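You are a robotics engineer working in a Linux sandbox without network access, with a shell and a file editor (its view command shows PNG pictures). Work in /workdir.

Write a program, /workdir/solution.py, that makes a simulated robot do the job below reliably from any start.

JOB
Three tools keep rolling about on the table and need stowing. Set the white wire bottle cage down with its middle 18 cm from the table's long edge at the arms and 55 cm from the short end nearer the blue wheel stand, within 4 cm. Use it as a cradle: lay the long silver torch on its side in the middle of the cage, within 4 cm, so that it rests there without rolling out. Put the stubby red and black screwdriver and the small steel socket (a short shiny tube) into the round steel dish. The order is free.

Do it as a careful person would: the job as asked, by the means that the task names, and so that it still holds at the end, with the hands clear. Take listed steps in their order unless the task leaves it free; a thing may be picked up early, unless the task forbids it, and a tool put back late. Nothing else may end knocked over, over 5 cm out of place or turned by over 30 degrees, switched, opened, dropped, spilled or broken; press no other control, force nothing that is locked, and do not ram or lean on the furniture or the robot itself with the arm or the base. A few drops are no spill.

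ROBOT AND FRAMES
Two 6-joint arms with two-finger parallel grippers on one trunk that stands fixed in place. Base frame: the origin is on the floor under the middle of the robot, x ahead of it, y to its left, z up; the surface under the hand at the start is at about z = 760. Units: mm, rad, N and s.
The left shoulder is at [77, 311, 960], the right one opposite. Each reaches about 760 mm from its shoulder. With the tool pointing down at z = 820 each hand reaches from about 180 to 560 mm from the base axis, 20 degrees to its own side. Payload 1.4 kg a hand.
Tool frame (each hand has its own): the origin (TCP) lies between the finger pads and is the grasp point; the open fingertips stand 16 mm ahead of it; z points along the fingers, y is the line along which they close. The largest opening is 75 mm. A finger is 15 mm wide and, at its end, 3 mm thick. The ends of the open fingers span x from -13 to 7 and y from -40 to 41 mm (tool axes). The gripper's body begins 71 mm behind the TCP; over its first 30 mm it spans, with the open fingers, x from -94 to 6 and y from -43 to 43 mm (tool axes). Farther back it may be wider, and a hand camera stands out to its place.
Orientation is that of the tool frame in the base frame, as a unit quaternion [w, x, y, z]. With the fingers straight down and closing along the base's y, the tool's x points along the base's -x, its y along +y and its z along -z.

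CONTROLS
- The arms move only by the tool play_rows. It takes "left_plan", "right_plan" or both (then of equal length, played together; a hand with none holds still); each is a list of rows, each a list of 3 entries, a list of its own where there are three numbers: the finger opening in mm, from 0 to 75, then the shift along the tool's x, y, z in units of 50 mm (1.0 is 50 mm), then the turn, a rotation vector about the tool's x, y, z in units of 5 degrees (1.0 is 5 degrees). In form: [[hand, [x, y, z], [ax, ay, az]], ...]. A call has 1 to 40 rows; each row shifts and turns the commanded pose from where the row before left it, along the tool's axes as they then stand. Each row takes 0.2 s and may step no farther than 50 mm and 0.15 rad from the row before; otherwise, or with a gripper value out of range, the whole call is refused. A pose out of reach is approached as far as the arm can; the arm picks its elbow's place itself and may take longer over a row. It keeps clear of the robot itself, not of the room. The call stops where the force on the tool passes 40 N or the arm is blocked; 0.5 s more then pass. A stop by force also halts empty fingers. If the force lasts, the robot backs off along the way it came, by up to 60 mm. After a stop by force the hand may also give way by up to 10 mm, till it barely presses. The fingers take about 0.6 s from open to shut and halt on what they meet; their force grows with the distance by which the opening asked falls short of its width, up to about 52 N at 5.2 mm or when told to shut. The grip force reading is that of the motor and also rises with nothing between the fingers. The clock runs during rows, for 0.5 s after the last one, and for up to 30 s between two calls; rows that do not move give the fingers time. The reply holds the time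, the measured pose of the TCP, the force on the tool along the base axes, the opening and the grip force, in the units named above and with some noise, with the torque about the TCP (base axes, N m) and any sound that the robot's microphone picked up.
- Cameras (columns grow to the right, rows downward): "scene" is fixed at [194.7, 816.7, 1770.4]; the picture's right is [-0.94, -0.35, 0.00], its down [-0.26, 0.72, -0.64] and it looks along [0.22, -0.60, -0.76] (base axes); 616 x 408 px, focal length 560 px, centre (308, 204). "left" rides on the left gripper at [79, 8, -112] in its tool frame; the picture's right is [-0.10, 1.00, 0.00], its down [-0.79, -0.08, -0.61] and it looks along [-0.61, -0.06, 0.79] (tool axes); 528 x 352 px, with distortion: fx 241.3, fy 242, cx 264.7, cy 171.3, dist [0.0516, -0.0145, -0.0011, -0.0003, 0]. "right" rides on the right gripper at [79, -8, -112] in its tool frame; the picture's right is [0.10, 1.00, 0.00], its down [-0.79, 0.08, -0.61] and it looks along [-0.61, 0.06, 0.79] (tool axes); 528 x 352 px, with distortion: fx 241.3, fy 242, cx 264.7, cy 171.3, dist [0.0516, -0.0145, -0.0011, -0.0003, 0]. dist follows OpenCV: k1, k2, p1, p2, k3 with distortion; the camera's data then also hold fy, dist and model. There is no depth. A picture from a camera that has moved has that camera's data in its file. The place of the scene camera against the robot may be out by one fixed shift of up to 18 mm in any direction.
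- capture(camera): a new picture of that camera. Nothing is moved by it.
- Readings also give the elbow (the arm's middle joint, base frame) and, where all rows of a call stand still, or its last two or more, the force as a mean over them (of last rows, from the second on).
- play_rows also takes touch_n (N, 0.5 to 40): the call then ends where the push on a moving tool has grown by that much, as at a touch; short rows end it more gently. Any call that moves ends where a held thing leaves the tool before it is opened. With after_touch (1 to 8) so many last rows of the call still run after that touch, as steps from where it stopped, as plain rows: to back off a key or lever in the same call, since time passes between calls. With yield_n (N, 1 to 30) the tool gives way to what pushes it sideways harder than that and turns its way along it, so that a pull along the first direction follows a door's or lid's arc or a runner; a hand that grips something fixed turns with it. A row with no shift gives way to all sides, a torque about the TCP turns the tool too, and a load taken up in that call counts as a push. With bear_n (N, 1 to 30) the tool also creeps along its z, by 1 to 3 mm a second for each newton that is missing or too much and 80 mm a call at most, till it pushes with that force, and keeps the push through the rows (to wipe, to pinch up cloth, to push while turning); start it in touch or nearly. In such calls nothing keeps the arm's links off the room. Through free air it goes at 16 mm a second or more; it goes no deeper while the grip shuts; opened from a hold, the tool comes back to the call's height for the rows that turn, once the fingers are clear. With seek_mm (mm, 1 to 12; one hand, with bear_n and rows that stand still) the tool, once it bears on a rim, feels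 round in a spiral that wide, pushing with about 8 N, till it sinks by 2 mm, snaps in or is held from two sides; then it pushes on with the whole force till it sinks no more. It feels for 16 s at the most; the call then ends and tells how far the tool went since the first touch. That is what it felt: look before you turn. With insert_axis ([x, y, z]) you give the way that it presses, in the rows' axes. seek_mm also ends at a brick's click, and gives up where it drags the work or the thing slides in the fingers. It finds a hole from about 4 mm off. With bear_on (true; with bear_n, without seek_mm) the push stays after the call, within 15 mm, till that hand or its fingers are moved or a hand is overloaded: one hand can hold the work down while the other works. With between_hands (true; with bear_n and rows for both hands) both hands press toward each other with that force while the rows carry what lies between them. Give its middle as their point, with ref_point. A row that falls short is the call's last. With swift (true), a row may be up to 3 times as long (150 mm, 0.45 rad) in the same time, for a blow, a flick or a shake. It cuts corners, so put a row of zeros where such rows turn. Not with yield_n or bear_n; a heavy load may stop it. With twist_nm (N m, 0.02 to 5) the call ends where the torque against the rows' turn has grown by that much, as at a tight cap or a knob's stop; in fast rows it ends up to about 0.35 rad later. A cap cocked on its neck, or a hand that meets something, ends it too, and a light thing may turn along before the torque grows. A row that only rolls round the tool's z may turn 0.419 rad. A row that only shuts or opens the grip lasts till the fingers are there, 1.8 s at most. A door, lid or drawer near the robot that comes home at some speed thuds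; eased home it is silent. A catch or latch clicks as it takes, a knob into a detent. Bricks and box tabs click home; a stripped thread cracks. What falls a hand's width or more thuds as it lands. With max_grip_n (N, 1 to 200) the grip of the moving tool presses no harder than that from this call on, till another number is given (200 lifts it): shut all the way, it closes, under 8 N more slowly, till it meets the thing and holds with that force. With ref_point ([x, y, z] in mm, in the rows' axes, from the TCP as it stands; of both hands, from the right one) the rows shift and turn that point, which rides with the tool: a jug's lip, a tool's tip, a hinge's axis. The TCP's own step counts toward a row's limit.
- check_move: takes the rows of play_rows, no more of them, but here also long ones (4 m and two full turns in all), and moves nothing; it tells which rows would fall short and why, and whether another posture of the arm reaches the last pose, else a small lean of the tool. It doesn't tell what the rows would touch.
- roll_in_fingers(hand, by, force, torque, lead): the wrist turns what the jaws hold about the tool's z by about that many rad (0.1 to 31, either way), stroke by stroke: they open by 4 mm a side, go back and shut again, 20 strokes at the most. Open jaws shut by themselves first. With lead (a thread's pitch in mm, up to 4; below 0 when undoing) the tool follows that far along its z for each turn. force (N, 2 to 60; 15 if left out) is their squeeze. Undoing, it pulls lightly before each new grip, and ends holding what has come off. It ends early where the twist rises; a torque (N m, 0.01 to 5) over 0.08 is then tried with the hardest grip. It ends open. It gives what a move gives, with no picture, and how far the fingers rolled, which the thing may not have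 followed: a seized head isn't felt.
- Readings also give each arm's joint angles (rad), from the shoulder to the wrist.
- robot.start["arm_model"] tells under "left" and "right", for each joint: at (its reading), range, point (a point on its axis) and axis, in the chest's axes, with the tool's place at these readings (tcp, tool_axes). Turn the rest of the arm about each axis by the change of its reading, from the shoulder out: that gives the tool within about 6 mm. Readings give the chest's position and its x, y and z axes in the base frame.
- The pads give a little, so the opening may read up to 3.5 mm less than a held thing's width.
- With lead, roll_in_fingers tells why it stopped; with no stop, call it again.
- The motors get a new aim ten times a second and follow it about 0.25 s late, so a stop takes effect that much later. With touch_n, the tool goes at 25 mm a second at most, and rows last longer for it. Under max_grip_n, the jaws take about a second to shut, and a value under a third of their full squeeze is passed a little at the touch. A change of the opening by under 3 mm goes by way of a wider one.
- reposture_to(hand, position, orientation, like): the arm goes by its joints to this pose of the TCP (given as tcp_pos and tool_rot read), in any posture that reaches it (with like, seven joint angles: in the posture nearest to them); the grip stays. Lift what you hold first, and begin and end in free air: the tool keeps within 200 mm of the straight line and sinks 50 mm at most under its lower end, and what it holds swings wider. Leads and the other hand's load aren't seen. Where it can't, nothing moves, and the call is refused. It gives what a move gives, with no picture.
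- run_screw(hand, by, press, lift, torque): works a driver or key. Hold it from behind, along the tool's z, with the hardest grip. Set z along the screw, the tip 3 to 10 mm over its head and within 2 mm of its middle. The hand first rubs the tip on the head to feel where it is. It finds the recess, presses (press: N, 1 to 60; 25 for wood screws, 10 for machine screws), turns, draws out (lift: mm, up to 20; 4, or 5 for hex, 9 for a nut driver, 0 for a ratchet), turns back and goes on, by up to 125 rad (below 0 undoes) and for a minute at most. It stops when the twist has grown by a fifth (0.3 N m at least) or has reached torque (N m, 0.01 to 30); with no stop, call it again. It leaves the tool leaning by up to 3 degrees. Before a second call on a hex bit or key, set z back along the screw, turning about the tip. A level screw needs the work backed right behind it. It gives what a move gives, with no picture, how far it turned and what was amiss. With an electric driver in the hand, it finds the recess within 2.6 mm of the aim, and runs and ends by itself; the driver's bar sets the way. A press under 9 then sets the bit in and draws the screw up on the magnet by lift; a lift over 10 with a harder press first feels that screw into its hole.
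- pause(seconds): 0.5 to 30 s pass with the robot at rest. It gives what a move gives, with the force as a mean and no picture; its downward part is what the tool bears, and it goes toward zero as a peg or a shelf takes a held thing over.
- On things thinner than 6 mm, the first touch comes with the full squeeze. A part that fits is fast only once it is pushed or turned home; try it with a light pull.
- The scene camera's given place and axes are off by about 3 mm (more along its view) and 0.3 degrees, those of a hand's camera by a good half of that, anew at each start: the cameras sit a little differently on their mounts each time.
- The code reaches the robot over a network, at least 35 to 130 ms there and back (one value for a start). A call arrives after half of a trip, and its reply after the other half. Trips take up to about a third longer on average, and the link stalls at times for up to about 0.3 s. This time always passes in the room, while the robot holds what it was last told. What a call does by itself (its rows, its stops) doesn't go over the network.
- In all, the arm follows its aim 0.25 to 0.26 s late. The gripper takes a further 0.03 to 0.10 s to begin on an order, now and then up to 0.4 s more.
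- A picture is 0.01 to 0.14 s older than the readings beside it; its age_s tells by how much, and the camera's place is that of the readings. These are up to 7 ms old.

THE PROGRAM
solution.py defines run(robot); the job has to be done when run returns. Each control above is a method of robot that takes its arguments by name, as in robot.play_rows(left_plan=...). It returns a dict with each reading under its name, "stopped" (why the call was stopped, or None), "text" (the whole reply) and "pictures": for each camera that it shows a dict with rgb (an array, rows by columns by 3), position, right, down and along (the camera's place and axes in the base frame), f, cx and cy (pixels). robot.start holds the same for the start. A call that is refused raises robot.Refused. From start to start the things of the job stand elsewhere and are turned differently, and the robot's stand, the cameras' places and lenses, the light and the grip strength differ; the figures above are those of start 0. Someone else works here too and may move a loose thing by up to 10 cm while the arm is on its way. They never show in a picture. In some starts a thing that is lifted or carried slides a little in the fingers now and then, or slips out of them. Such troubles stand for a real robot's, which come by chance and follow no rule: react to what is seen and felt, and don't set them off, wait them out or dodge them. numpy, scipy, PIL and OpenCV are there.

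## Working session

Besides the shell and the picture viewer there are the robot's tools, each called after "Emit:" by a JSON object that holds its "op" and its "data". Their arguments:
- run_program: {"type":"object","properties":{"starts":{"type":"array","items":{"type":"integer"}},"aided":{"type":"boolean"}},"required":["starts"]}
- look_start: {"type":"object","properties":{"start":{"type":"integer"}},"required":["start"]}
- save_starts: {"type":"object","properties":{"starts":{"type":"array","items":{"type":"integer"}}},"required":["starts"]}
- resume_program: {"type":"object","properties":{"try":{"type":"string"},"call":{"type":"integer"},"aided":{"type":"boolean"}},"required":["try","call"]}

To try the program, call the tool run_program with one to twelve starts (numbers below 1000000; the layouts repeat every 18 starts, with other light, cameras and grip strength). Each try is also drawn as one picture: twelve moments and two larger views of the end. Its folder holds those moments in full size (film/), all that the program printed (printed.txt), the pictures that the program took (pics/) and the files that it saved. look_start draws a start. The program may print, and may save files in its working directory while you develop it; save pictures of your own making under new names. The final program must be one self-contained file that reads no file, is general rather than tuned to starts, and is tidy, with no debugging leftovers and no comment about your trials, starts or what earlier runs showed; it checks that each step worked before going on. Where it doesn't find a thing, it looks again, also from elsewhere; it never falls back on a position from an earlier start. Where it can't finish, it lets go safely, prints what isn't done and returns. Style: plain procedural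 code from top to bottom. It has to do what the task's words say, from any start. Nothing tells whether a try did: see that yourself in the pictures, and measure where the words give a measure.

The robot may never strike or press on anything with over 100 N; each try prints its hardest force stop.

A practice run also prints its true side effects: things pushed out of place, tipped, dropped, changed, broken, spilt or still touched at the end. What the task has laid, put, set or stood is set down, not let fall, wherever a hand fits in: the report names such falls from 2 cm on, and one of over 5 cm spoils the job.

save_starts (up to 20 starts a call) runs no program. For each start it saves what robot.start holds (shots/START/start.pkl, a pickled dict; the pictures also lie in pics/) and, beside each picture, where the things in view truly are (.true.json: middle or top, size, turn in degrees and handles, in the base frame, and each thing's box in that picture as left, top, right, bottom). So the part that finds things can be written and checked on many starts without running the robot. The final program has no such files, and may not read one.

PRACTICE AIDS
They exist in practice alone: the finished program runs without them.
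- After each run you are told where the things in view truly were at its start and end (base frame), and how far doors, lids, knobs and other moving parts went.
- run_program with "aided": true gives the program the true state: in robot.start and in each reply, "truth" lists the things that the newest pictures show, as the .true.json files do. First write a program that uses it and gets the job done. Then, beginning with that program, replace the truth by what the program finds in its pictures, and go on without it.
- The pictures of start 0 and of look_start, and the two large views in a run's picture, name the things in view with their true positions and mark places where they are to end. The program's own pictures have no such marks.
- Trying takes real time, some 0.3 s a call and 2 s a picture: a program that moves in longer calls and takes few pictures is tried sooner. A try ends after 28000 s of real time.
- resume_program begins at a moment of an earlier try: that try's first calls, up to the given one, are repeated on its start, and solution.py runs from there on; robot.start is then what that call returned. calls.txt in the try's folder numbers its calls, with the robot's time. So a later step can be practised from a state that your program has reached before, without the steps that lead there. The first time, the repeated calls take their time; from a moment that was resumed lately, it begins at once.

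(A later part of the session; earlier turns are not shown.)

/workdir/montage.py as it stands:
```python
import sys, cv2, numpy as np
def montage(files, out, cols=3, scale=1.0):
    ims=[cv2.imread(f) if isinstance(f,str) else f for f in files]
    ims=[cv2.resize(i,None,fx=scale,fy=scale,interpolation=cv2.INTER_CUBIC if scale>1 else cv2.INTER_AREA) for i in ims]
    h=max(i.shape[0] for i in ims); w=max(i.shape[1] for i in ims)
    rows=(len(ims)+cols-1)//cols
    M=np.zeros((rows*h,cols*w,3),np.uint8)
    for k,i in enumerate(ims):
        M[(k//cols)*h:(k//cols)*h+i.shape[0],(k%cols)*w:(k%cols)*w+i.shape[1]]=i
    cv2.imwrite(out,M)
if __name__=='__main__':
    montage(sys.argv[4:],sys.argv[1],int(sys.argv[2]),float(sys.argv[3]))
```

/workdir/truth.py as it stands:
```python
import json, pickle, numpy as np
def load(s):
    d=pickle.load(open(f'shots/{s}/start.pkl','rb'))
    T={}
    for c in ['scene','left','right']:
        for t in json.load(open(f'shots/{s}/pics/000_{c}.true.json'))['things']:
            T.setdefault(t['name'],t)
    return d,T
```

View /workdir/v/m0.png

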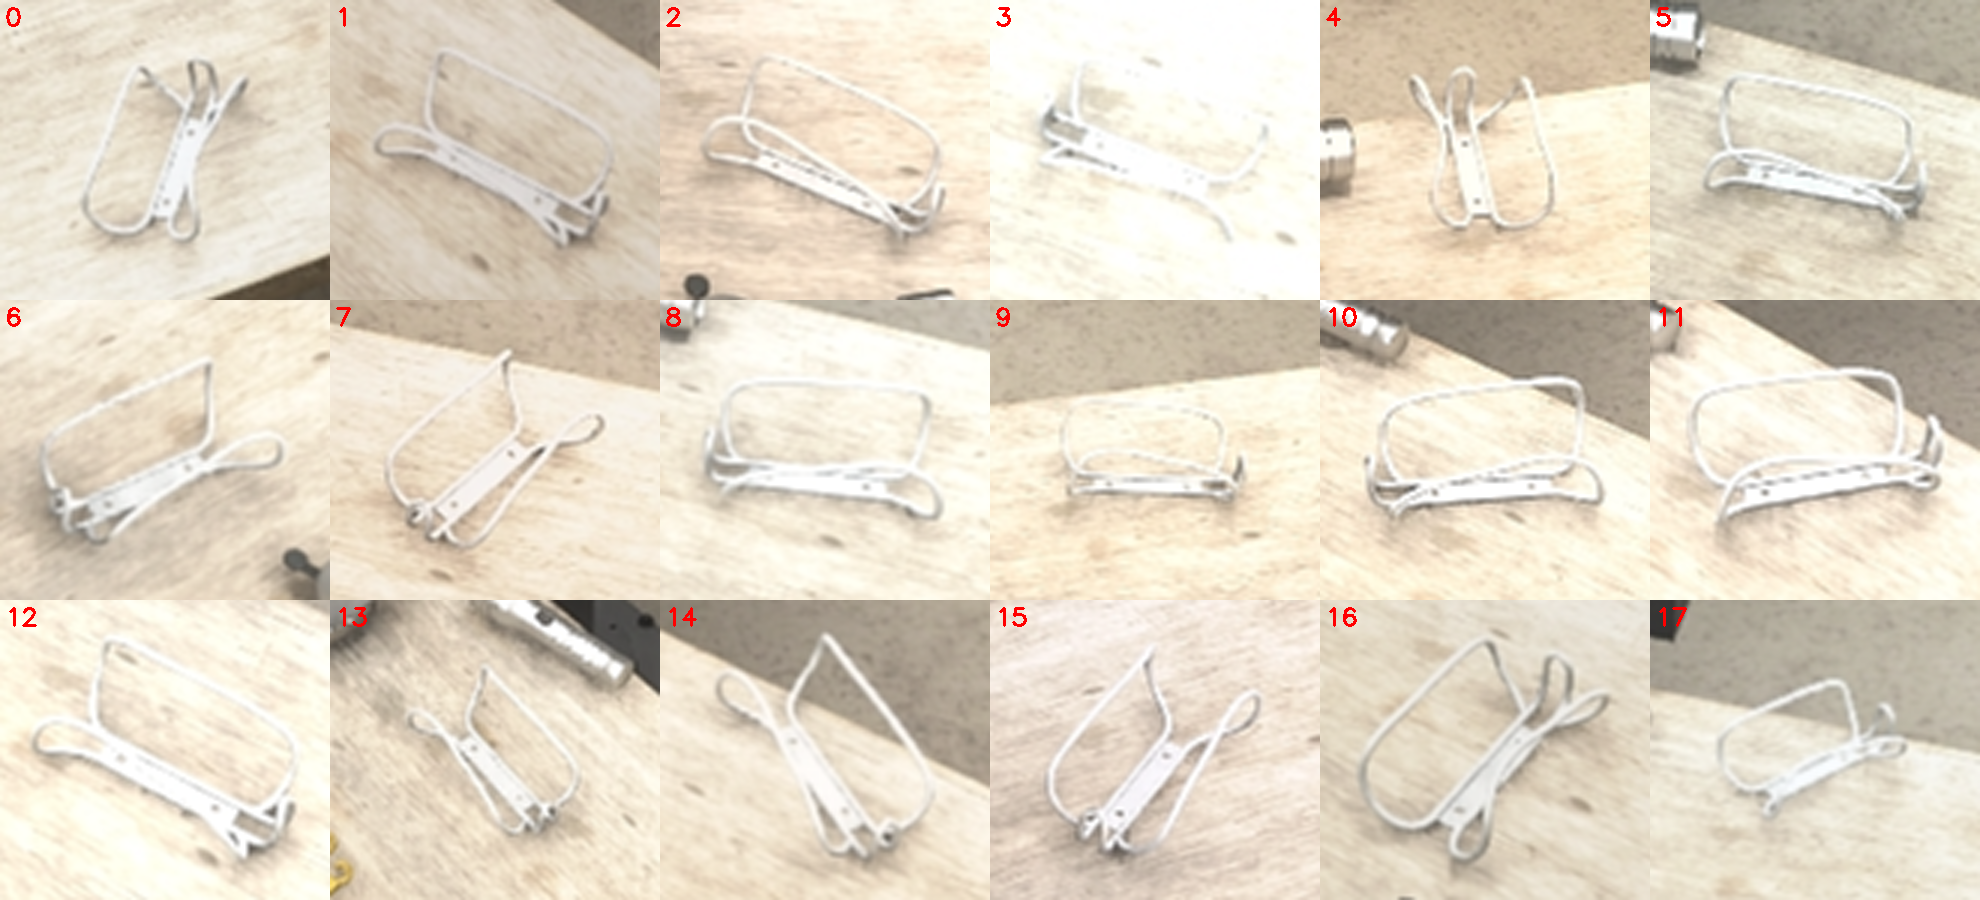

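Emit:
{"op": "look_start", "data": {"start": 6}}

```text
t: 0.0
left_tcp_pos: [320.9, 419.8, 993.3]
left_tool_rot: [0.001, -0.002, 1.0, 0.004]
left_contact_force: [-0.2, -0.7, 0.2]
left_wrist_torque: [-0.03, -0.02, 0.0]
left_finger_gap: 74.7
left_gripper_force: 0.1
left_joint angles: [-0.37, 0.208, 0.0, 1.541, 1.388, 1.58, -0.367]
left_elbow: [132.5, 329.0, 1221.8]
right_tcp_pos: [279.0, 21.6, 994.3]
right_tool_rot: [0.017, -0.001, 1.0, 0.018]
right_contact_force: [-0.1, 0.8, 1.1]
right_wrist_torque: [0.04, 0.01, 0.01]
right_finger_gap: 75.5
right_gripper_force: 0.0
right_joint angles: [0.888, 0.543, 0.0, 1.068, 1.48, 1.576, 0.885]
right_elbow: [159.4, -179.7, 1185.2]
chest position: [0.1, 0.1, 959.9]
chest axes: [[1.0, -0.0002, 0.0], [0.0002, 1.0, 0.0], [0.0, 0.0, 1.0]]
pictures: runs/002_start6/pics/000_scene.png, runs/002_start6/pics/000_right.png, runs/002_start6/pics/000_left.png
```

View /workdir/runs/002_start6/pics/000_scene.png

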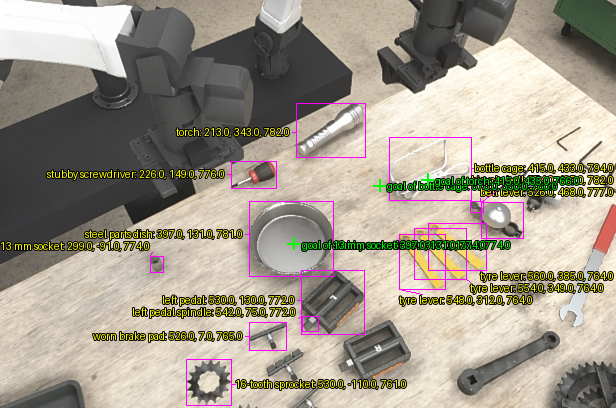

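```bash
cd /workdir; python3 - <<'E'
from truth import *
import cv2
from montage import montage
ims=[]
for s in [6,17,2,15,13,11]:
    d,T=load(s)
    for c in ['left','right']:
        im=d['pictures'][c]['rgb'][:,:,::-1].copy()
        cv2.putText(im,str(s)+c,(5,25),0,0.8,(0,0,255),2)
        ims.append(im)
montage(ims,'v/m0.png',4,0.9)
for s in range(18):
    d,T=load(s)
    t=T['table front strip']; a=np.radians(t['yaw']); u=np.array([np.cos(a),np.sin(a)]); n=np.array([-u[1],u[0]]); c=np.array(t['top'][:2])
    o=[]
    for k in ['bottle cage','torch','stubby screwdriver','13 mm socket','steel parts dish','left pedal']:
        if k in T:
            p=np.array(T[k]['centre'][:2])-c
            o.append('%s (%4.0f %4.0f %4.0f)'%(k[:6],p@u,p@n+125,(T[k]['yaw']-t['yaw']+180)%360-180))
    print(s,*o, 'robot',(-c@u).round(),(-c@n+125).round())
E
```

```text
0 bottle (-273  118 -122) torch (  95   30  -10) stubby ( 276   39   65) 13 mm  ( 291  162  166) steel  ( 164  201   90) left p ( 211  340   12) robot 390.0 -240.0
1 bottle (-245  151   11) torch (  40   60    0) stubby ( 233   40  152) 13 mm  ( 342   39  112) steel  ( 195  194   -8) left p ( 209  340   12) robot 440.0 -240.0
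2 bottle (-214  226  -28) torch (  54   46  169) stubby ( 215   25  -15) 13 mm  ( 436   31 -148) steel  ( 222  186  -96) left p ( 210  340   12) robot 340.0 -240.0
3 bottle (-168  186  175) torch (  67   37 -163) stubby ( 216   34   93) 13 mm  ( 437  190  -43) steel  ( 182  192  162) left p ( 211  340   12) robot 390.0 -240.0
4 bottle (-161   75   76) torch (   8   46  174) stubby ( 320  122   85) 13 mm  ( 316  228  -78) steel  ( 183  179  -87) left p ( 211  340   12) robot 390.0 -240.0
5 bottle (-166  123    9) torch (  33   48 -170) stubby ( 241   37 -122) 13 mm  ( 327   18   31) steel  ( 199  197   95) left p ( 210  339   12) robot 390.0 -190.0
6 bottle ( -93  225  174) torch (  -3   23 -175) stubby ( 191   36   -7) 13 mm  ( 431  109 -140) steel  ( 209  207  179) left p ( 210  340   12) robot 340.0 -190.0
7 bottle (-293  122 -122) torch (   1   37 -168) stubby ( 281   49   15) 13 mm  ( 377  129   50) steel  ( 190  186    0) left p ( 209  340   12) robot 390.0 -190.0
8 bottle (-255  164 -168) torch ( -65   47 -179) stubby ( 282   39 -173) 13 mm  ( 366   80  177) steel  ( 190  186    0) left p ( 209  340   12) robot 390.0 -190.0
9 bottle (-213  134  -14) torch (  21   40 -165) stubby ( 230   37  150) 13 mm  ( 303  160 -129) steel  ( 190  184    0) left p ( 210  339   12) robot 340.0 -241.0
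10 bottle (-128  103 -141) torch (  70   31    2) stubby ( 218   39   53) 13 mm  ( 320  170  -14) steel  ( 190  184    0) left p ( 209  340   12) robot 390.0 -290.0
11 bottle (-194   91   54) torch (  40   59    0) stubby ( 253   44   87) 13 mm  ( 206   77  -21) steel  ( 190  185    0) left p ( 210  339   12) robot 390.0 -190.0
12 bottle (-232  177    2) torch (  50   41  -10) stubby ( 214   47 -178) 13 mm  ( 466  139  -98) robot 340.0 -240.0
13 bottle ( -50  162   -3) torch (  28   32   10) stubby ( 211   55    7) 13 mm  ( 325   39  155) steel  ( 216  172   -2) left p ( 211  340   12) robot 390.0 -240.0
14 bottle (-222   57  -31) torch (  40   61    0) stubby ( 330   69  177) 13 mm  ( 450  164 -118) steel  ( 190  185    0) left p ( 211  340   12) robot 390.0 -240.0
15 bottle (-140  200 -149) torch (  34   43    5) stubby ( 266   47 -170) 13 mm  ( 329  202 -121) steel  ( 222  171   91) robot 340.0 -240.0
16 bottle (-222  216   91) torch ( -29   24   -5) stubby ( 253   36   94) 13 mm  ( 351  198   44) steel  ( 204  177   87) left p ( 211  340   12) robot 390.0 -240.0
17 bottle (-187   62   48) torch (  40   60    0) stubby ( 355   58  -31) 13 mm  ( 424  134  112) steel  ( 214  173 -178) left p ( 210  340   12) robot 390.0 -190.0
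```

View /workdir/v/m0.png

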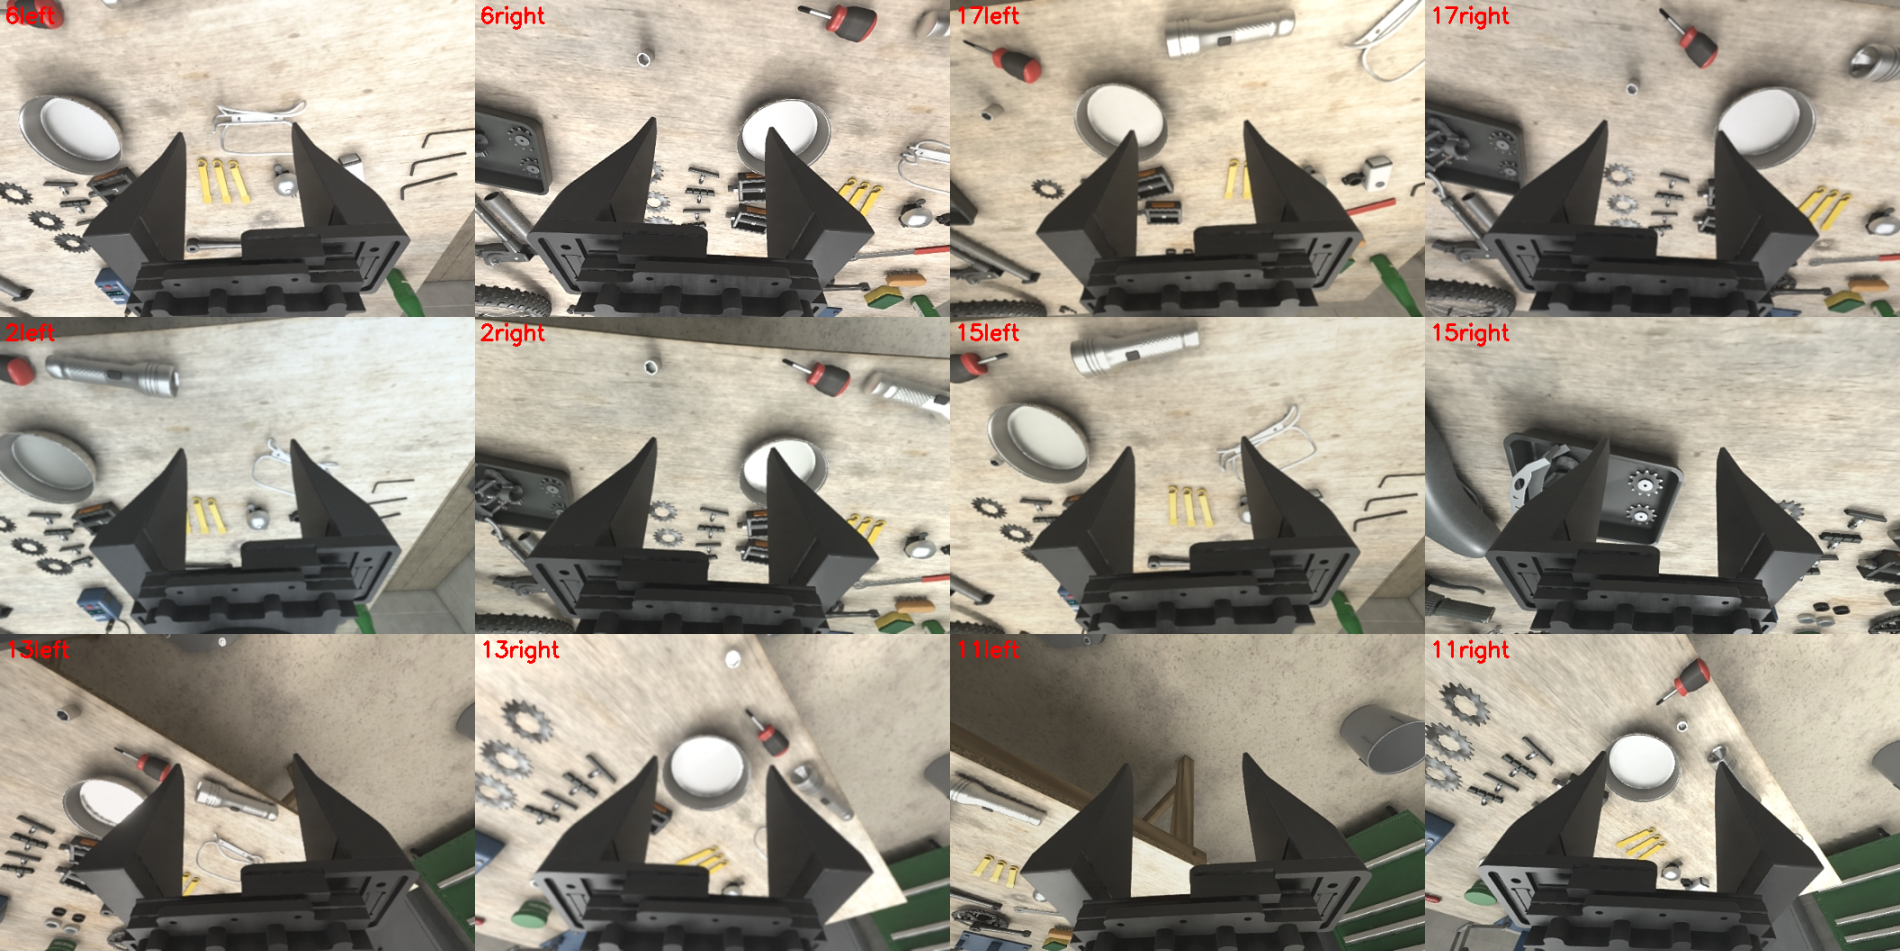

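```bash
cd /workdir; cat > solution.py <<'E'
import numpy as np, pickle, os
from scipy.spatial.transform import Rotation as Rot
def run(robot):
    print(os.getcwd())
    log=[robot.start]
    def show(r):
        log.append(r); print(r['text']); print({k:type(v).__name__ for k,v in r.items()}); print('pics',list(r.get('pictures',{}))); print()
    z=[75,[0,0,0],[0,0,0]]
    show(robot.play_rows(left_plan=[z]))
    show(robot.play_rows(left_plan=[z]))
    show(robot.play_rows(left_plan=[[75,[0,0,0.5],[0,0,0]]]*2))
    show(robot.play_rows(left_plan=[z]))
    show(robot.play_rows(left_plan=[z]))
    show(robot.play_rows(left_plan=[[75,[0,0,-0.5],[0,0,0]]]*2))
    show(robot.play_rows(left_plan=[z]))
    show(robot.capture(camera='left'))
    show(robot.check_move(left_plan=[[75,[-10,0,0],[0,0,0]]]))
    show(robot.check_move(left_plan=[[75,[-1,0,0],[0,0,0]]]))
    show(robot.pause(seconds=1))
    show(robot.reposture_to(hand='left',position=[400,300,950],orientation=[0,0,1,0]))
    show(robot.play_rows(left_plan=[z]))
    pickle.dump(log,open('log.pkl','wb'))
E
```

```text
(no output)
```

Emit:
{"op": "run_program", "data": {"starts": [6], "aided": true}}

```text
start 6: the program ran to its end; ended at 9 s after 13 calls; force stops 0; side effects: none; picture: runs/003_start6/film.png
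truly, at the start (base frame, mm): bottle cage middle [415.0, 433.0, 794.0], turned 84.0 degrees; table front strip top [315.0, 340.0, 760.0], turned -90.0 degrees; torch middle [213.0, 343.0, 782.0], turned 95.0 degrees; stubby screwdriver middle [226.0, 149.0, 776.0], turned -97.0 degrees; parts dish top [397.0, 131.0, 774.0], turned 89.0 degrees; 13 mm socket middle [299.0, -91.0, 774.0], turned 130.0 degrees; steel parts dish middle [397.0, 131.0, 781.0], turned 89.0 degrees; bell lever middle [526.0, 468.0, 777.0], turned to -0.0 degrees (shut 0.0, open 20.0); worn brake pad middle [526.0, 7.0, 765.0], turned -100.0 degrees; bicycle bell middle [574.0, 485.0, 782.0], turned -70.0 degrees; tyre lever middle [560.0, 385.0, 764.0], turned 8.0 degrees; tyre lever middle [554.0, 349.0, 764.0], turned 1.0 degrees; tyre lever middle [548.0, 312.0, 764.0], turned -6.0 degrees; left pedal spindle middle [542.0, 75.0, 772.0], turned to -0.0 degrees (shut 0.0, open 360.0); left pedal middle [530.0, 130.0, 772.0], turned -78.0 degrees; 16-tooth sprocket middle [530.0, -110.0, 761.0], turned -90.0 degrees
truly, at the end (base frame, mm): bottle cage middle [415.0, 433.0, 794.0], turned 84.0 degrees; table front strip top [315.0, 340.0, 760.0], turned -90.0 degrees; torch middle [213.0, 343.0, 782.0], turned 95.0 degrees; stubby screwdriver middle [226.0, 149.0, 776.0], turned -97.0 degrees; parts dish top [397.0, 131.0, 774.0], turned 89.0 degrees; 13 mm socket middle [299.0, -91.0, 774.0], turned 130.0 degrees; tyre lever middle [548.0, 312.0, 764.0], turned -6.0 degrees; steel parts dish middle [397.0, 131.0, 781.0], turned 89.0 degrees; tyre lever middle [554.0, 349.0, 764.0], turned 1.0 degrees; tyre lever middle [560.0, 385.0, 764.0], turned 8.0 degrees; bell lever middle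 [526.0, 468.0, 777.0], turned to -0.0 degrees (shut 0.0, open 20.0); left pedal middle [530.0, 130.0, 772.0], turned -78.0 degrees; bicycle bell middle [574.0, 485.0, 782.0], turned -70.0 degrees; left pedal spindle middle [542.0, 75.0, 772.0], turned to -0.0 degrees (shut 0.0, open 360.0); worn brake pad middle [526.0, 7.0, 765.0], turned -100.0 degrees; right pedal middle [640.0, 140.0, 772.0], turned -98.0 degrees
truly, parts that move: bell lever turns from 0 (shut) to 20 (open) degrees: -0 at the start, -0 to -0 on the way, -0 at the end; left pedal spindle turns from 0 (shut) to 360 (open) degrees: -0 at the start, -0 to -0 on the way, -0 at the end
, 1.0, 0.018]
right_contact_force: [2.8, 3.1, 1.7]
right_wrist_torque: [-0.02, 0.01, 0.0]
right_finger_gap: 75.5
right_gripper_force: 0.2
right_joint angles: [0.887, 0.543, 0.0, 1.068, 1.48, 1.576, 0.885]
right_elbow: [159.4, -179.7, 1185.2]
chest position: [0.1, 0.1, 959.9]
chest axes: [[1.0, -0.0001, 0.0], [0.0001, 1.0, 0.0], [0.0, 0.0, 1.0]]
{'stopped': 'NoneType', 'text': 'str', 't': 'float', 'left_tcp_pos': 'list', 'left_tool_rot': 'list', 'left_contact_force': 'list', 'left_wrist_torque': 'list', 'left_finger_gap': 'float', 'left_gripper_force': 'float', 'left_joint angles': 'list', 'left_elbow': 'list', 'right_tcp_pos': 'list', 'right_tool_rot': 'list', 'right_contact_force': 'list', 'right_wrist_torque': 'list', 'right_finger_gap': 'float', 'right_gripper_force': 'float', 'right_joint angles': 'list', 'right_elbow': 'list', 'chest position': 'list', 'chest axes': 'list', 'truth': 'list', 'pictures': 'dict'}
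pics []

t: 9.4
left_tcp_pos: [399.5, 299.6, 951.5]
left_tool_rot: [0.003, 0.001, 1.0, -0.001]
left_contact_force: [-3.7, -0.2, -2.1]
left_mean force: [-5.1, 0.21, -1.42]
left_wrist_torque: [-0.03, -0.04, -0.02]
left_finger_gap: 74.7
left_gripper_force: 0.0
left_joint angles: [0.0, 0.429, 0.0, 1.414, 1.293, 1.569, -0.002]
left_elbow: [188.2, 299.6, 1198.2]
right_tcp_pos: [279.2, 21.7, 994.2]
right_tool_rot: [0.017, -0.001, 1.0, 0.018]
right_contact_force: [0.2, 0.4, 0.2]
right_mean force: [0.58, 0.71, 0.81]
right_wrist_torque: [-0.01, 0.01, 0.03]
right_finger_gap: 75.5
right_gripper_force: 0.1
right_joint angles: [0.888, 0.543, 0.0, 1.068, 1.48, 1.576, 0.885]
right_elbow: [159.4, -179.7, 1185.2]
left joints allow a turn about the tool's z of: [2.094, -2.094]
chest position: [0.1, 0.1, 959.9]
chest axes: [[1.0, 0.0, 0.0], [0.0, 1.0, 0.0], [0.0, 0.0, 1.0]]
{'stopped': 'NoneType', 'text': 'str', 't': 'float', 'left_tcp_pos': 'list', 'left_tool_rot': 'list', 'left_contact_force': 'list', 'left_mean force': 'list', 'left_wrist_torque': 'list', 'left_finger_gap': 'float', 'left_gripper_force': 'float', 'left_joint angles': 'list', 'left_elbow': 'list', 'right_tcp_pos': 'list', 'right_tool_rot': 'list', 'right_contact_force': 'list', 'right_mean force': 'list', 'right_wrist_torque': 'list', 'right_finger_gap': 'float', 'right_gripper_force': 'float', 'right_joint angles': 'list', 'right_elbow': 'list', "left joints allow a turn about the tool's z of": 'list', 'chest position': 'list', 'chest axes': 'list', 'truth': 'list', 'pictures': 'dict'}
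pics []
```

```bash
cd /workdir; ls -R runs/003_start6 | head -40; cat runs/003_start6/calls.txt | cut -c1-200; grep -v -E '^(right_|chest|\{|left_elbow|left_wrist|left_grip|left_finger|$)' runs/003_start6/printed.txt | cut -c1-400
```

```text
runs/003_start6:
calls.txt
film
film.png
log.pkl
pics
printed.txt
solution.py

runs/003_start6/film:
00_0s.png
01_0s.png
02_0s.png
03_5s.png
04_5s.png
05_5s.png
06_5s.png
07_5s.png
08_5s.png
09_9s.png
10_9s.png
11_9s.png

runs/003_start6/pics:
000_left.json
000_left.png
000_right.json
000_right.png
000_scene.json
000_scene.png
009_left.json
009_left.png
1 0.8 s play_rows
2 1.6 s play_rows
3 2.5 s play_rows
4 3.3 s play_rows
5 4.1 s play_rows
6 5.1 s play_rows
7 5.8 s play_rows
8 5.9 s capture
9 6.0 s check_move
10 6.0 s check_move
11 7.6 s pause
12 8.6 s reposture_to
13 9.4 s play_rows
/workdir/runs/003_start6
t: 0.8
left_tcp_pos: [320.9, 419.8, 993.3]
left_tool_rot: [0.001, -0.002, 1.0, 0.005]
left_contact_force: [-0.6, -0.6, -0.3]
left_mean force: [-0.34, 0.24, 0.2]
left_joint angles: [-0.37, 0.208, 0.0, 1.541, 1.388, 1.58, -0.367]
left joints allow a turn about the tool's z of: [1.745, -2.618]
pics []
t: 1.6
left_tcp_pos: [320.9, 419.8, 993.3]
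left_tool_rot: [0.001, -0.002, 1.0, 0.005]
left_contact_force: [0.4, -0.2, -0.3]
left_mean force: [-0.2, 0.18, -0.14]
left_joint angles: [-0.37, 0.208, 0.0, 1.541, 1.388, 1.58, -0.367]
left joints allow a turn about the tool's z of: [1.745, -2.618]
pics []
t: 2.5
left_tcp_pos: [321.7, 419.5, 948.5]
left_tool_rot: [0.004, -0.002, 1.0, 0.006]
left_contact_force: [1.9, 1.4, 2.2]
left_joint angles: [-0.368, 0.208, 0.0, 1.719, 1.203, 1.58, -0.365]
left joints allow a turn about the tool's z of: [1.745, -2.443]
pics []
t: 3.3
left_tcp_pos: [321.5, 419.4, 948.5]
left_tool_rot: [0.004, -0.002, 1.0, 0.006]
left_contact_force: [0.8, 0.8, 1.2]
left_mean force: [1.09, 1.21, 1.71]
left_joint angles: [-0.368, 0.208, 0.0, 1.719, 1.203, 1.58, -0.365]
left joints allow a turn about the tool's z of: [1.745, -2.443]
pics []
t: 4.1
left_tcp_pos: [321.5, 419.4, 948.4]
left_tool_rot: [0.004, -0.002, 1.0, 0.006]
left_contact_force: [0.7, 1.3, 2.0]
left_mean force: [1.08, 1.1, 1.57]
left_joint angles: [-0.368, 0.208, 0.0, 1.719, 1.203, 1.58, -0.365]
left joints allow a turn about the tool's z of: [1.745, -2.443]
pics []
t: 5.1
left_tcp_pos: [321.0, 418.5, 992.4]
left_tool_rot: [0.0, -0.002, 1.0, 0.004]
left_contact_force: [1.3, 1.0, 0.0]
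left_joint angles: [-0.367, 0.208, 0.0, 1.545, 1.384, 1.58, -0.365]
left joints allow a turn about the tool's z of: [1.745, -2.618]
pics []
t: 5.8
left_tcp_pos: [321.1, 418.8, 992.4]
left_tool_rot: [0.001, -0.002, 1.0, 0.004]
left_contact_force: [-0.9, 0.4, -1.7]
left_mean force: [-1.39, -0.54, -1.45]
left_joint angles: [-0.368, 0.208, 0.0, 1.545, 1.384, 1.58, -0.365]
left joints allow a turn about the tool's z of: [1.745, -2.618]
pics []
taken
pics ['left']
left hand would fall short: row 1 (row 1: joint 4 at its end (1 is at the shoulder); short by 410.0 mm and 0.0 rad; no clear posture reaches the last pose from here)
pics []
every row is in reach
pics []
t: 7.6
left_tcp_pos: [321.1, 418.8, 992.4]
left_tool_rot: [0.001, -0.002, 1.0, 0.004]
left_contact_force: [-2.3, 0.2, -1.6]
left_mean force: [-1.5, -0.4, -1.33]
left_joint angles: [-0.368, 0.208, 0.0, 1.545, 1.384, 1.58, -0.365]
pics []
t: 8.6
left_tcp_pos: [399.4, 300.5, 951.5]
left_tool_rot: [0.003, 0.0, 1.0, 0.0]
left_contact_force: [-8.4, 0.7, -2.5]
left_joint angles: [-0.002, 0.429, 0.0, 1.414, 1.293, 1.571, -0.002]
pics []
t: 9.4
left_tcp_pos: [399.5, 299.6, 951.5]
left_tool_rot: [0.003, 0.001, 1.0, -0.001]
left_contact_force: [-3.7, -0.2, -2.1]
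left_mean force: [-5.1, 0.21, -1.42]
left_joint angles: [0.0, 0.429, 0.0, 1.414, 1.293, 1.569, -0.002]
left joints allow a turn about the tool's z of: [2.094, -2.094]
pics []
```

```bash
cd /workdir; cat > k0.py <<'E'
from truth import *
from scipy.spatial.transform import Rotation as Rot
np.set_printoptions(precision=3,suppress=True,linewidth=160)
def fk(m,q,full=False):
    R=np.eye(3);t=np.zeros(3);P=[];A=[]
    for j in range(7):
        a=np.array(m['axis'][j]);p=np.array(m['point'][j])
        P.append(R@p+t);A.append(R@a)
        if j==2: continue
        Rj=Rot.from_rotvec(a/np.linalg.norm(a)*(q[j]-m['at'][j])).as_matrix()
        t=t+R@(p-Rj@p);R=R@Rj
    if full: return np.array(P),np.array(A),R@np.array(m['tcp'])+t,R@np.array(m['tool_axes']).T
    return R@np.array(m['tcp'])+t,R@np.array(m['tool_axes']).T
for s in [0,6,12]:
    d,T=load(s)
    for h in ['left','right']:
        m=d['arm_model'][h]
        P,A,p,R=fk(m,[0,0,0,np.pi/2,np.pi/2,np.pi/2,0],True)
        print(s,h);print(np.c_[P,A]);print(p,R.ravel())
        print(Rot.from_matrix(np.array(m['tool_axes']).T).as_quat(scalar_first=True),d[h+'_tool_rot'])
for s in range(18):
    d,T=load(s)
    for h in ['left','right']:
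        c=d['pictures'][h]; R=Rot.from_quat(d[h+'_tool_rot'],scalar_first=True).as_matrix()
        print(s,h,R.T@(c['position']-d[h+'_tcp_pos']),R.T@c['right'],R.T@c['along'],c['f'],c['fy'],c['cx'],c['cy'],c['dist'],c['rgb'].shape)
E
python3 k0.py | cut -c1-220 | (head -20; echo ...; tail -36 | head -14)
```

```text
0 left
[[ 60.    300.    -40.9     0.      0.     -1.   ]
 [ 79.972 300.009   0.     -0.      1.      0.   ]
 [ 79.972 300.009   0.      0.      0.      0.   ]
 [ 79.994 299.929 264.044  -0.      1.     -0.   ]
 [324.918 299.967 324.019  -0.      1.      0.   ]
 [364.455 300.038 250.046   1.      0.      0.   ]
 [325.018 300.026 214.716  -0.     -0.      1.   ]]
[281.009 299.989  83.683] [-1. -0.  0. -0.  1.  0. -0.  0. -1.]
[-0.    -0.003  1.     0.005] [0.0, -0.004, 1.0, 0.005]
0 right
[[  60.    -300.     -40.9      0.       0.       1.   ]
 [  79.994 -299.941   -0.       0.       1.       0.   ]
 [  79.994 -299.941   -0.       0.       0.       0.   ]
 [  80.035 -299.965  264.037    0.       1.      -0.   ]
 [ 325.003 -299.957  324.013    0.       1.      -0.   ]
 [ 364.532 -300.059  249.989   -1.       0.      -0.   ]
 [ 324.976 -300.024  214.712    0.       0.      -1.   ]]
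[ 281.03  -299.958   83.692] [-1.  0.  0.  0.  1.  0. -0.  0. -1.]
[-0.    -0.004  1.     0.004] [0.0, -0.004, 1.0, 0.003]
...
 -0.     0.   ] (352, 528, 3)
16 right [  78.96    -7.664 -111.922] [0.097 0.995 0.   ] [-0.609  0.059  0.791] 241.3 242.0 264.7 171.3 [ 0.052 -0.015 -0.001 -0.     0.   ] (352, 528, 3)
17 left [  78.97     7.47  -111.485] [-0.098  0.995 -0.   ] [-0.609 -0.059  0.791] 241.3 242.0 264.7 171.3 [ 0.052 -0.015 -0.001 -0.     0.   ] (352, 528, 3)
17 right [  78.934   -7.502 -111.437] [0.097 0.995 0.002] [-0.609  0.058  0.791] 241.3 242.0 264.7 171.3 [ 0.052 -0.015 -0.001 -0.     0.   ] (352, 528, 3)
```

```bash
cd /workdir; cat > lib0.py <<'E'
import numpy as np, pickle, cv2
from scipy.spatial.transform import Rotation as Rot
np.set_printoptions(precision=3,suppress=True,linewidth=160)
SIDE={'left':1.0,'right':-1.0}
DOWN=np.diag([-1.0,1.0,-1.0])
WRIST=np.array([44.0,0.0,166.3])
LOW=np.array([-2.58,-1.535,0.035,-1.535,0.035,-2.059]); HIGH=np.array([3.019,2.059,3.054,1.535,3.106,2.059])
FORE=np.hypot(245,60); FORE_A=np.arctan2(60,245)
def rot(axis,a):
    return Rot.from_rotvec(np.asarray(axis,float)*a).as_matrix()
X,Y,Z=np.eye(3)
def fk(hand,q):
    s=SIDE[hand]
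    a=q[1]; b=a+q[2]-FORE_A; phi=q[1]+q[2]+q[3]-np.pi
    w=np.array([20+264*np.sin(a)+FORE*np.sin(b)-74*np.sin(phi),0,264*np.cos(a)+FORE*np.cos(b)-74*np.cos(phi)])
    Rz=rot(Z,-s*q[0])
    R=Rz@Rot.from_euler('YXZ',[phi,s*(q[4]-np.pi/2),s*q[5]]).as_matrix()@DOWN
    return np.array([60,300*s,960])+Rz@w+R@WRIST,R
def ik(hand,p,R):
    s=SIDE[hand]
    w=p-R@WRIST-np.array([60,300*s,960])
    yaw=np.arctan2(w[1],w[0])
    phi,a6,a7=Rot.from_matrix(rot(Z,-yaw)@R@DOWN).as_euler('YXZ')
    r=np.hypot(w[0],w[1])-20+74*np.sin(phi); h=w[2]+74*np.cos(phi)
    c=(r*r+h*h-264**2-FORE**2)/(2*264*FORE)
    if abs(c)>1: return None
    e=np.arccos(c)
    a=np.arctan2(r,h)-np.arctan2(FORE*np.sin(e),264+FORE*np.cos(e))
    q=np.array([-s*yaw,a,e+FORE_A,phi+np.pi-a-e-FORE_A,np.pi/2+s*a6,s*a7])
    return q
def margin(q):
    return -1 if q is None else min((q-LOW).min(),(HIGH-q).min())
def pose(r,hand):
    return np.array(r[hand+'_tcp_pos']),Rot.from_quat(r[hand+'_tool_rot'],scalar_first=True).as_matrix()
def joints(r,hand):
    return np.delete(r[hand+'_joint angles'],2)
E
cat > ex_common.py <<'E'
S={}
LOG=[]
def init(robot):
    S['robot']=robot; S['last']=robot.start; LOG.append(('start',robot.start))
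    for h in SIDE: S[h]=pose(robot.start,h); S[h+'gap']=75
def play(hand,poses,gap=None,tag='',**kw):
    if gap is not None: S[hand+'gap']=gap
    rows=[];p0,R0=S[hand]
    for p,R in poses:
        rows.append([float(S[hand+'gap']),(R0.T@(p-p0)/50).tolist(),(Rot.from_matrix(R0.T@R).as_rotvec(degrees=True)/5).tolist()]); p0,R0=p,R
    for i in range(0,len(rows),40):
        r=S['robot'].play_rows(**{hand+'_plan':rows[i:i+40]},**kw); S['last']=r; LOG.append((tag or 'play',r))
        if r['stopped']:
            print('stopped',r['stopped']); S[hand]=pose(r,hand); return r
    S[hand]=(p0,R0)
    return r
def line(hand,p,R,step=30,hold=1,**kw):
    p0,R0=S[hand]; w=Rot.from_matrix(R0.T@R).as_rotvec()
    n=int(max(np.linalg.norm(p-p0)/step,np.linalg.norm(w)/0.12))+1
    return play(hand,[(p0+(p-p0)*k/n,R0@rot(w,k/n)) for k in range(1,n+1)]+[(p,R)]*hold,**kw)
def swing(hand,p,R,**kw):
    q0=ik(hand,*S[hand]); q1=ik(hand,p,R)
    n=2
    while True:
        P=[fk(hand,q0+(q1-q0)*k/n) for k in range(n+1)]
        if all(np.linalg.norm(a[0]-b[0])<40 and Rot.from_matrix(a[1].T@b[1]).magnitude()<0.13 for a,b in zip(P,P[1:])): break
        n+=1
    return play(hand,P[1:]+P[-1:],**kw)
def snap(cam,tag=''):
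    r=S['robot'].capture(camera=cam); r=dict(r); r['state']={k:v for k,v in S['last'].items() if k not in('pictures','truth')}; r['cmd']={h:S[h] for h in SIDE}; LOG.append(('snap '+cam+' '+tag,r)); return r
def done():
    pickle.dump(LOG,open('log.pkl','wb'))
def truth(name):
    for t in S['robot'].start['truth']:
        if t['name']==name: return t
def view(hand,target,dist,az,tilt,back=0.0):
    # tool turned to heading az (camera looks that way), leaned by tilt (positive: camera looks more downward)
    R=rot(Z,az)@rot(Y,tilt)@DOWN
    d=R@np.array([-0.61+back,0,0.79]); d/=np.linalg.norm(d)
    return np.array(target)-d*dist-R@np.array([79,0,-112]),R
E
python3 - <<'E'
exec(open('lib0.py').read())
from truth import *
for s in [0,12,15]:
    d,T=load(s)
    for h in SIDE:
        p,R=pose(d,h); q=joints(d,h); p2,R2=fk(h,q)
        print(p2-p,Rot.from_matrix(R.T@R2).magnitude(),ik(h,p,R)-q)
E
cat > ex1.py <<'E'
def run(robot):
    init(robot)
    try:
        swing('right',np.array([300,-330,960.]),DOWN)
        snap('scene')
        for name,hand,dists in [('bottle cage','left',[230,300]),('torch','left',[220])]:
            c=np.array(truth(name)['centre'])
            for dist in dists:
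              for tilt in [0,0.45]:
                for az in np.radians([-100,-50,0,50,90,135])[::(1 if tilt==0 else -1)]:
                    p,R=view(hand,c,dist,az,tilt,0.2)
                    q=ik(hand,p,R)
                    if margin(q)<0.05 or p[2]<860: print('skip',name,dist,tilt,az); continue
                    swing(hand,p,R); snap(hand,name)
    finally: done()
E
cat lib0.py ex_common.py ex1.py > solution.py
```

```text
[ 0.037  0.115 -0.163] 0.0022657700511708296 [-0.    -0.001  0.    -0.    -0.001  0.002]
[ 0.15  -0.146 -0.139] 0.001956472447115252 [ 0.002  0.001 -0.001  0.001  0.001  0.001]
[ 0.182  0.006 -0.366] 0.0005667115837928927 [-0.    -0.001 -0.001  0.001  0.    -0.   ]
[-0.067  0.007  0.022] 0.0013505009534364961 [ 0.    -0.     0.    -0.001  0.001 -0.001]
[-0.055 -0.242 -0.132] 0.0007962496519306663 [-0.001 -0.    -0.    -0.    -0.    -0.001]
[-0.247  0.313 -0.145] 0.0016623595773333358 [-0.    -0.001  0.    -0.001  0.001 -0.   ]
```

Emit:
{"op": "run_program", "data": {"starts": [15], "aided": true}}

```text
start 15: the program ran to its end; ended at 69 s after 54 calls; force stops 0; side effects: none; picture: runs/004_start15/film.png
truly, at the start (base frame, mm): bottle cage middle [440.0, 480.0, 794.0], turned 121.0 degrees; table front strip top [365.0, 340.0, 760.0], turned -90.0 degrees; torch middle [283.0, 306.0, 782.0], turned -85.0 degrees; stubby screwdriver middle [287.0, 74.0, 776.0], turned 100.0 degrees; parts dish top [411.0, 118.0, 774.0], turned 1.0 degrees; 13 mm socket middle [442.0, 11.0, 774.0], turned 149.0 degrees; jockey wheel middle [524.0, -326.0, 767.0], turned -70.0 degrees; gear tray middle [541.0, -390.0, 777.0], turned 170.0 degrees; derailleur cage middle [522.0, -460.0, 806.0], slid to -0.0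 (shut 0.0, open 12.0); front derailleur middle [536.0, -426.0, 782.0], turned -90.0 degrees; jockey wheel middle [594.0, -332.0, 767.0], turned -90.0 degrees; 16-tooth sprocket middle [580.0, -110.0, 761.0], turned -90.0 degrees; steel parts dish middle [411.0, 118.0, 781.0], turned 1.0 degrees; bell lever middle [576.0, 468.0, 777.0], turned to -0.0 degrees (shut 0.0, open 20.0); saddle middle [529.0, -620.0, 793.0], turned -167.0 degrees; tyre lever middle [598.0, 312.0, 764.0], turned -6.0 degrees
truly, at the end (base frame, mm): bottle cage middle [440.0, 480.0, 794.0], turned 121.0 degrees; table front strip top [365.0, 340.0, 760.0], turned -90.0 degrees; torch middle [283.0, 306.0, 782.0], turned -85.0 degrees; stubby screwdriver middle [287.0, 74.0, 776.0], turned 100.0 degrees; parts dish top [411.0, 118.0, 774.0], turned 1.0 degrees; 13 mm socket middle [442.0, 11.0, 774.0], turned 149.0 degrees; steel parts dish middle [411.0, 118.0, 781.0], turned 1.0 degrees; jockey wheel middle [524.0, -326.0, 767.0], turned -70.0 degrees; derailleur clamp band middle [536.0, -399.0, 790.0], turned to 0.0 degrees (shut 0.0, open 100.0); derailleur cage middle [522.0, -460.0, 806.0], slid to -0.0 (shut 0.0, open 12.0); gear tray middle [541.0, -390.0, 777.0], turned 170.0 degrees; front derailleur middle [536.0, -426.0, 782.0], turned -90.0 degrees; tyre lever middle [598.0, 312.0, 764.0], turned -6.0 degrees; tyre lever middle [604.0, 349.0, 764.0], turned 1.0 degrees; jockey wheel middle [594.0, -332.0, 767.0], turned -90.0 degrees; bell lever middle [576.0, 468.0, 777.0], turned to -0.0 degrees (shut 0.0, open 20.0)
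truly, parts that move: derailleur cage slides from 0 (shut) to 12 (open) mm: -0 at the start, -0 to -0 on the way, -0 at the end; bell lever turns from 0 (shut) to 20 (open) degrees: -0 at the start, -0 to -0 on the way, -0 at the end; lamp key slides from 0 (shut) to 2 (open) mm: -0 at the start, -0 to -0 on the way, -0 at the end; derailleur clamp band turns from 0 (shut) to 100 (open) degrees: 0 at the start, 0 to 0 on the way, 0 at the end
skip bottle cage 230 0 -1.7453292519943295
skip bottle cage 230 0.45 1.5707963267948966
skip bottle cage 230 0.45 0.8726646259971648
skip bottle cage 230 0.45 0.0
skip bottle cage 300 0 -1.7453292519943295
skip bottle cage 300 0.45 1.5707963267948966
skip bottle cage 300 0.45 0.8726646259971648
skip bottle cage 300 0.45 0.0
skip bottle cage 300 0.45 -0.8726646259971648
skip torch 220 0 2.356194490192345
```

```bash
cd /workdir; python3 - <<'E'
exec(open('lib0.py').read())
from montage import montage
L=pickle.load(open('runs/004_start15/log.pkl','rb'))
ims=[]
for tag,r in L:
    if tag.startswith('snap left'):
        im=r['pictures']['left']['rgb'][:,:,::-1].copy(); cv2.putText(im,str(len(ims)),(5,25),0,0.8,(0,0,255),2); ims.append(im)
        p,R=pose(r['state'],'left'); pc,Rc=r['cmd']['left']
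        print(len(ims)-1,p-pc,Rot.from_matrix(R@Rc.T).as_rotvec(degrees=True),r['state']['left_contact_force'],list(r))
montage(ims[:12],'v/m0.png',4,0.95);montage(ims[12:24],'v/m1.png',4,0.95)
E
```

```text
0 [-0.778 -2.944  4.356] [ 0.464 -0.09   0.202] [-4.7, -2.2, -0.7] ['stopped', 'text', 'taken', 'truth', 'pictures', 'state', 'cmd']
1 [-0.152 -1.4    3.156] [ 0.115 -0.344 -0.458] [-2.3, -1.4, 0.5] ['stopped', 'text', 'taken', 'truth', 'pictures', 'state', 'cmd']
2 [ 0.422 -1.156  0.756] [-0.007 -0.256 -0.458] [-0.4, -0.6, 0.6] ['stopped', 'text', 'taken', 'truth', 'pictures', 'state', 'cmd']
3 [ 0.4   -1.452 -4.844] [-0.162  0.648 -0.405] [-0.4, -1.7, -1.2] ['stopped', 'text', 'taken', 'truth', 'pictures', 'state', 'cmd']
4 [-0.055 -0.145 -4.444] [-0.372  0.898 -0.645] [4.0, 1.9, 0.4] ['stopped', 'text', 'taken', 'truth', 'pictures', 'state', 'cmd']
5 [ 0.482  0.618 -4.193] [-0.165  0.727  0.032] [4.9, 4.8, -0.9] ['stopped', 'text', 'taken', 'truth', 'pictures', 'state', 'cmd']
6 [0.835 0.414 2.807] [-0.281 -0.705  0.36 ] [-10.7, -1.4, -0.3] ['stopped', 'text', 'taken', 'truth', 'pictures', 'state', 'cmd']
7 [-0.454  1.074 -4.693] [-0.481  0.58   0.385] [4.3, 0.0, -0.5] ['stopped', 'text', 'taken', 'truth', 'pictures', 'state', 'cmd']
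8 [ 0.449 -0.345  3.025] [ 0.36  -0.041 -0.311] [-5.4, -2.0, -1.1] ['stopped', 'text', 'taken', 'truth', 'pictures', 'state', 'cmd']
9 [-0.906  1.8   -3.775] [-0.458  0.688  0.115] [3.4, 2.6, 0.9] ['stopped', 'text', 'taken', 'truth', 'pictures', 'state', 'cmd']
10 [-1.251  2.245 -3.375] [-0.29   0.623  0.158] [1.9, 2.9, 0.0] ['stopped', 'text', 'taken', 'truth', 'pictures', 'state', 'cmd']
11 [-2.2    1.294  1.425] [ 0.162 -0.162 -0.324] [-7.7, -2.8, -2.2] ['stopped', 'text', 'taken', 'truth', 'pictures', 'state', 'cmd']
12 [-0.356  0.656  2.725] [ 0.08  -0.405 -0.028] [-6.2, -2.1, -1.9] ['stopped', 'text', 'taken', 'truth', 'pictures', 'state', 'cmd']
13 [-0.339  0.639 -4.064] [-0.221  1.019  0.238] [3.0, 2.8, -0.9] ['stopped', 'text', 'taken', 'truth', 'pictures', 'state', 'cmd']
14 [-0.003 -0.206 -4.964] [-0.642  0.558  0.539] [3.4, 0.5, 0.8] ['stopped', 'text', 'taken', 'truth', 'pictures', 'state', 'cmd']
15 [-0.08   2.698 -1.069] [ 0.439  0.368 -0.227] [6.1, 1.8, -0.9] ['stopped', 'text', 'taken', 'truth', 'pictures', 'state', 'cmd']
16 [-1.839 -0.915 -1.069] [ 0.097  0.208 -0.311] [-3.4, 0.4, -0.2] ['stopped', 'text', 'taken', 'truth', 'pictures', 'state', 'cmd']
17 [-1.358 -0.6   -0.869] [ 0.115  0.229 -0.458] [-4.6, -0.6, -0.6] ['stopped', 'text', 'taken', 'truth', 'pictures', 'state', 'cmd']
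18 [ 2.461 -1.385 -0.369] [ 0.152 -0.055 -0.458] [2.9, 0.0, -0.5] ['stopped', 'text', 'taken', 'truth', 'pictures', 'state', 'cmd']
19 [ 2.3   -0.658 -0.769] [ 0.081  0.081 -0.405] [4.0, -1.7, -0.9] ['stopped', 'text', 'taken', 'truth', 'pictures', 'state', 'cmd']
20 [-0.815  0.115 -2.097] [ 0.315  0.835 -0.758] [2.0, 1.5, -0.4] ['stopped', 'text', 'taken', 'truth', 'pictures', 'state', 'cmd']
21 [0.9   0.199 0.603] [-0.127 -0.481  0.443] [-2.6, -1.6, 0.2] ['stopped', 'text', 'taken', 'truth', 'pictures', 'state', 'cmd']
22 [1.05  0.066 0.803] [-0.076 -0.512  0.71 ] [-2.7, -0.5, 0.0] ['stopped', 'text', 'taken', 'truth', 'pictures', 'state', 'cmd']
23 [0.199 0.1   0.503] [-0.009 -0.241  0.473] [-2.0, 0.4, -0.6] ['stopped', 'text', 'taken', 'truth', 'pictures', 'state', 'cmd']
24 [-0.55  -0.766 -0.897] [-0.11   0.779  0.339] [4.6, -0.8, -1.9] ['stopped', 'text', 'taken', 'truth', 'pictures', 'state', 'cmd']
25 [-0.904 -0.343 -1.997] [0.035 0.833 0.538] [2.7, -1.8, -1.2] ['stopped', 'text', 'taken', 'truth', 'pictures', 'state', 'cmd']
```

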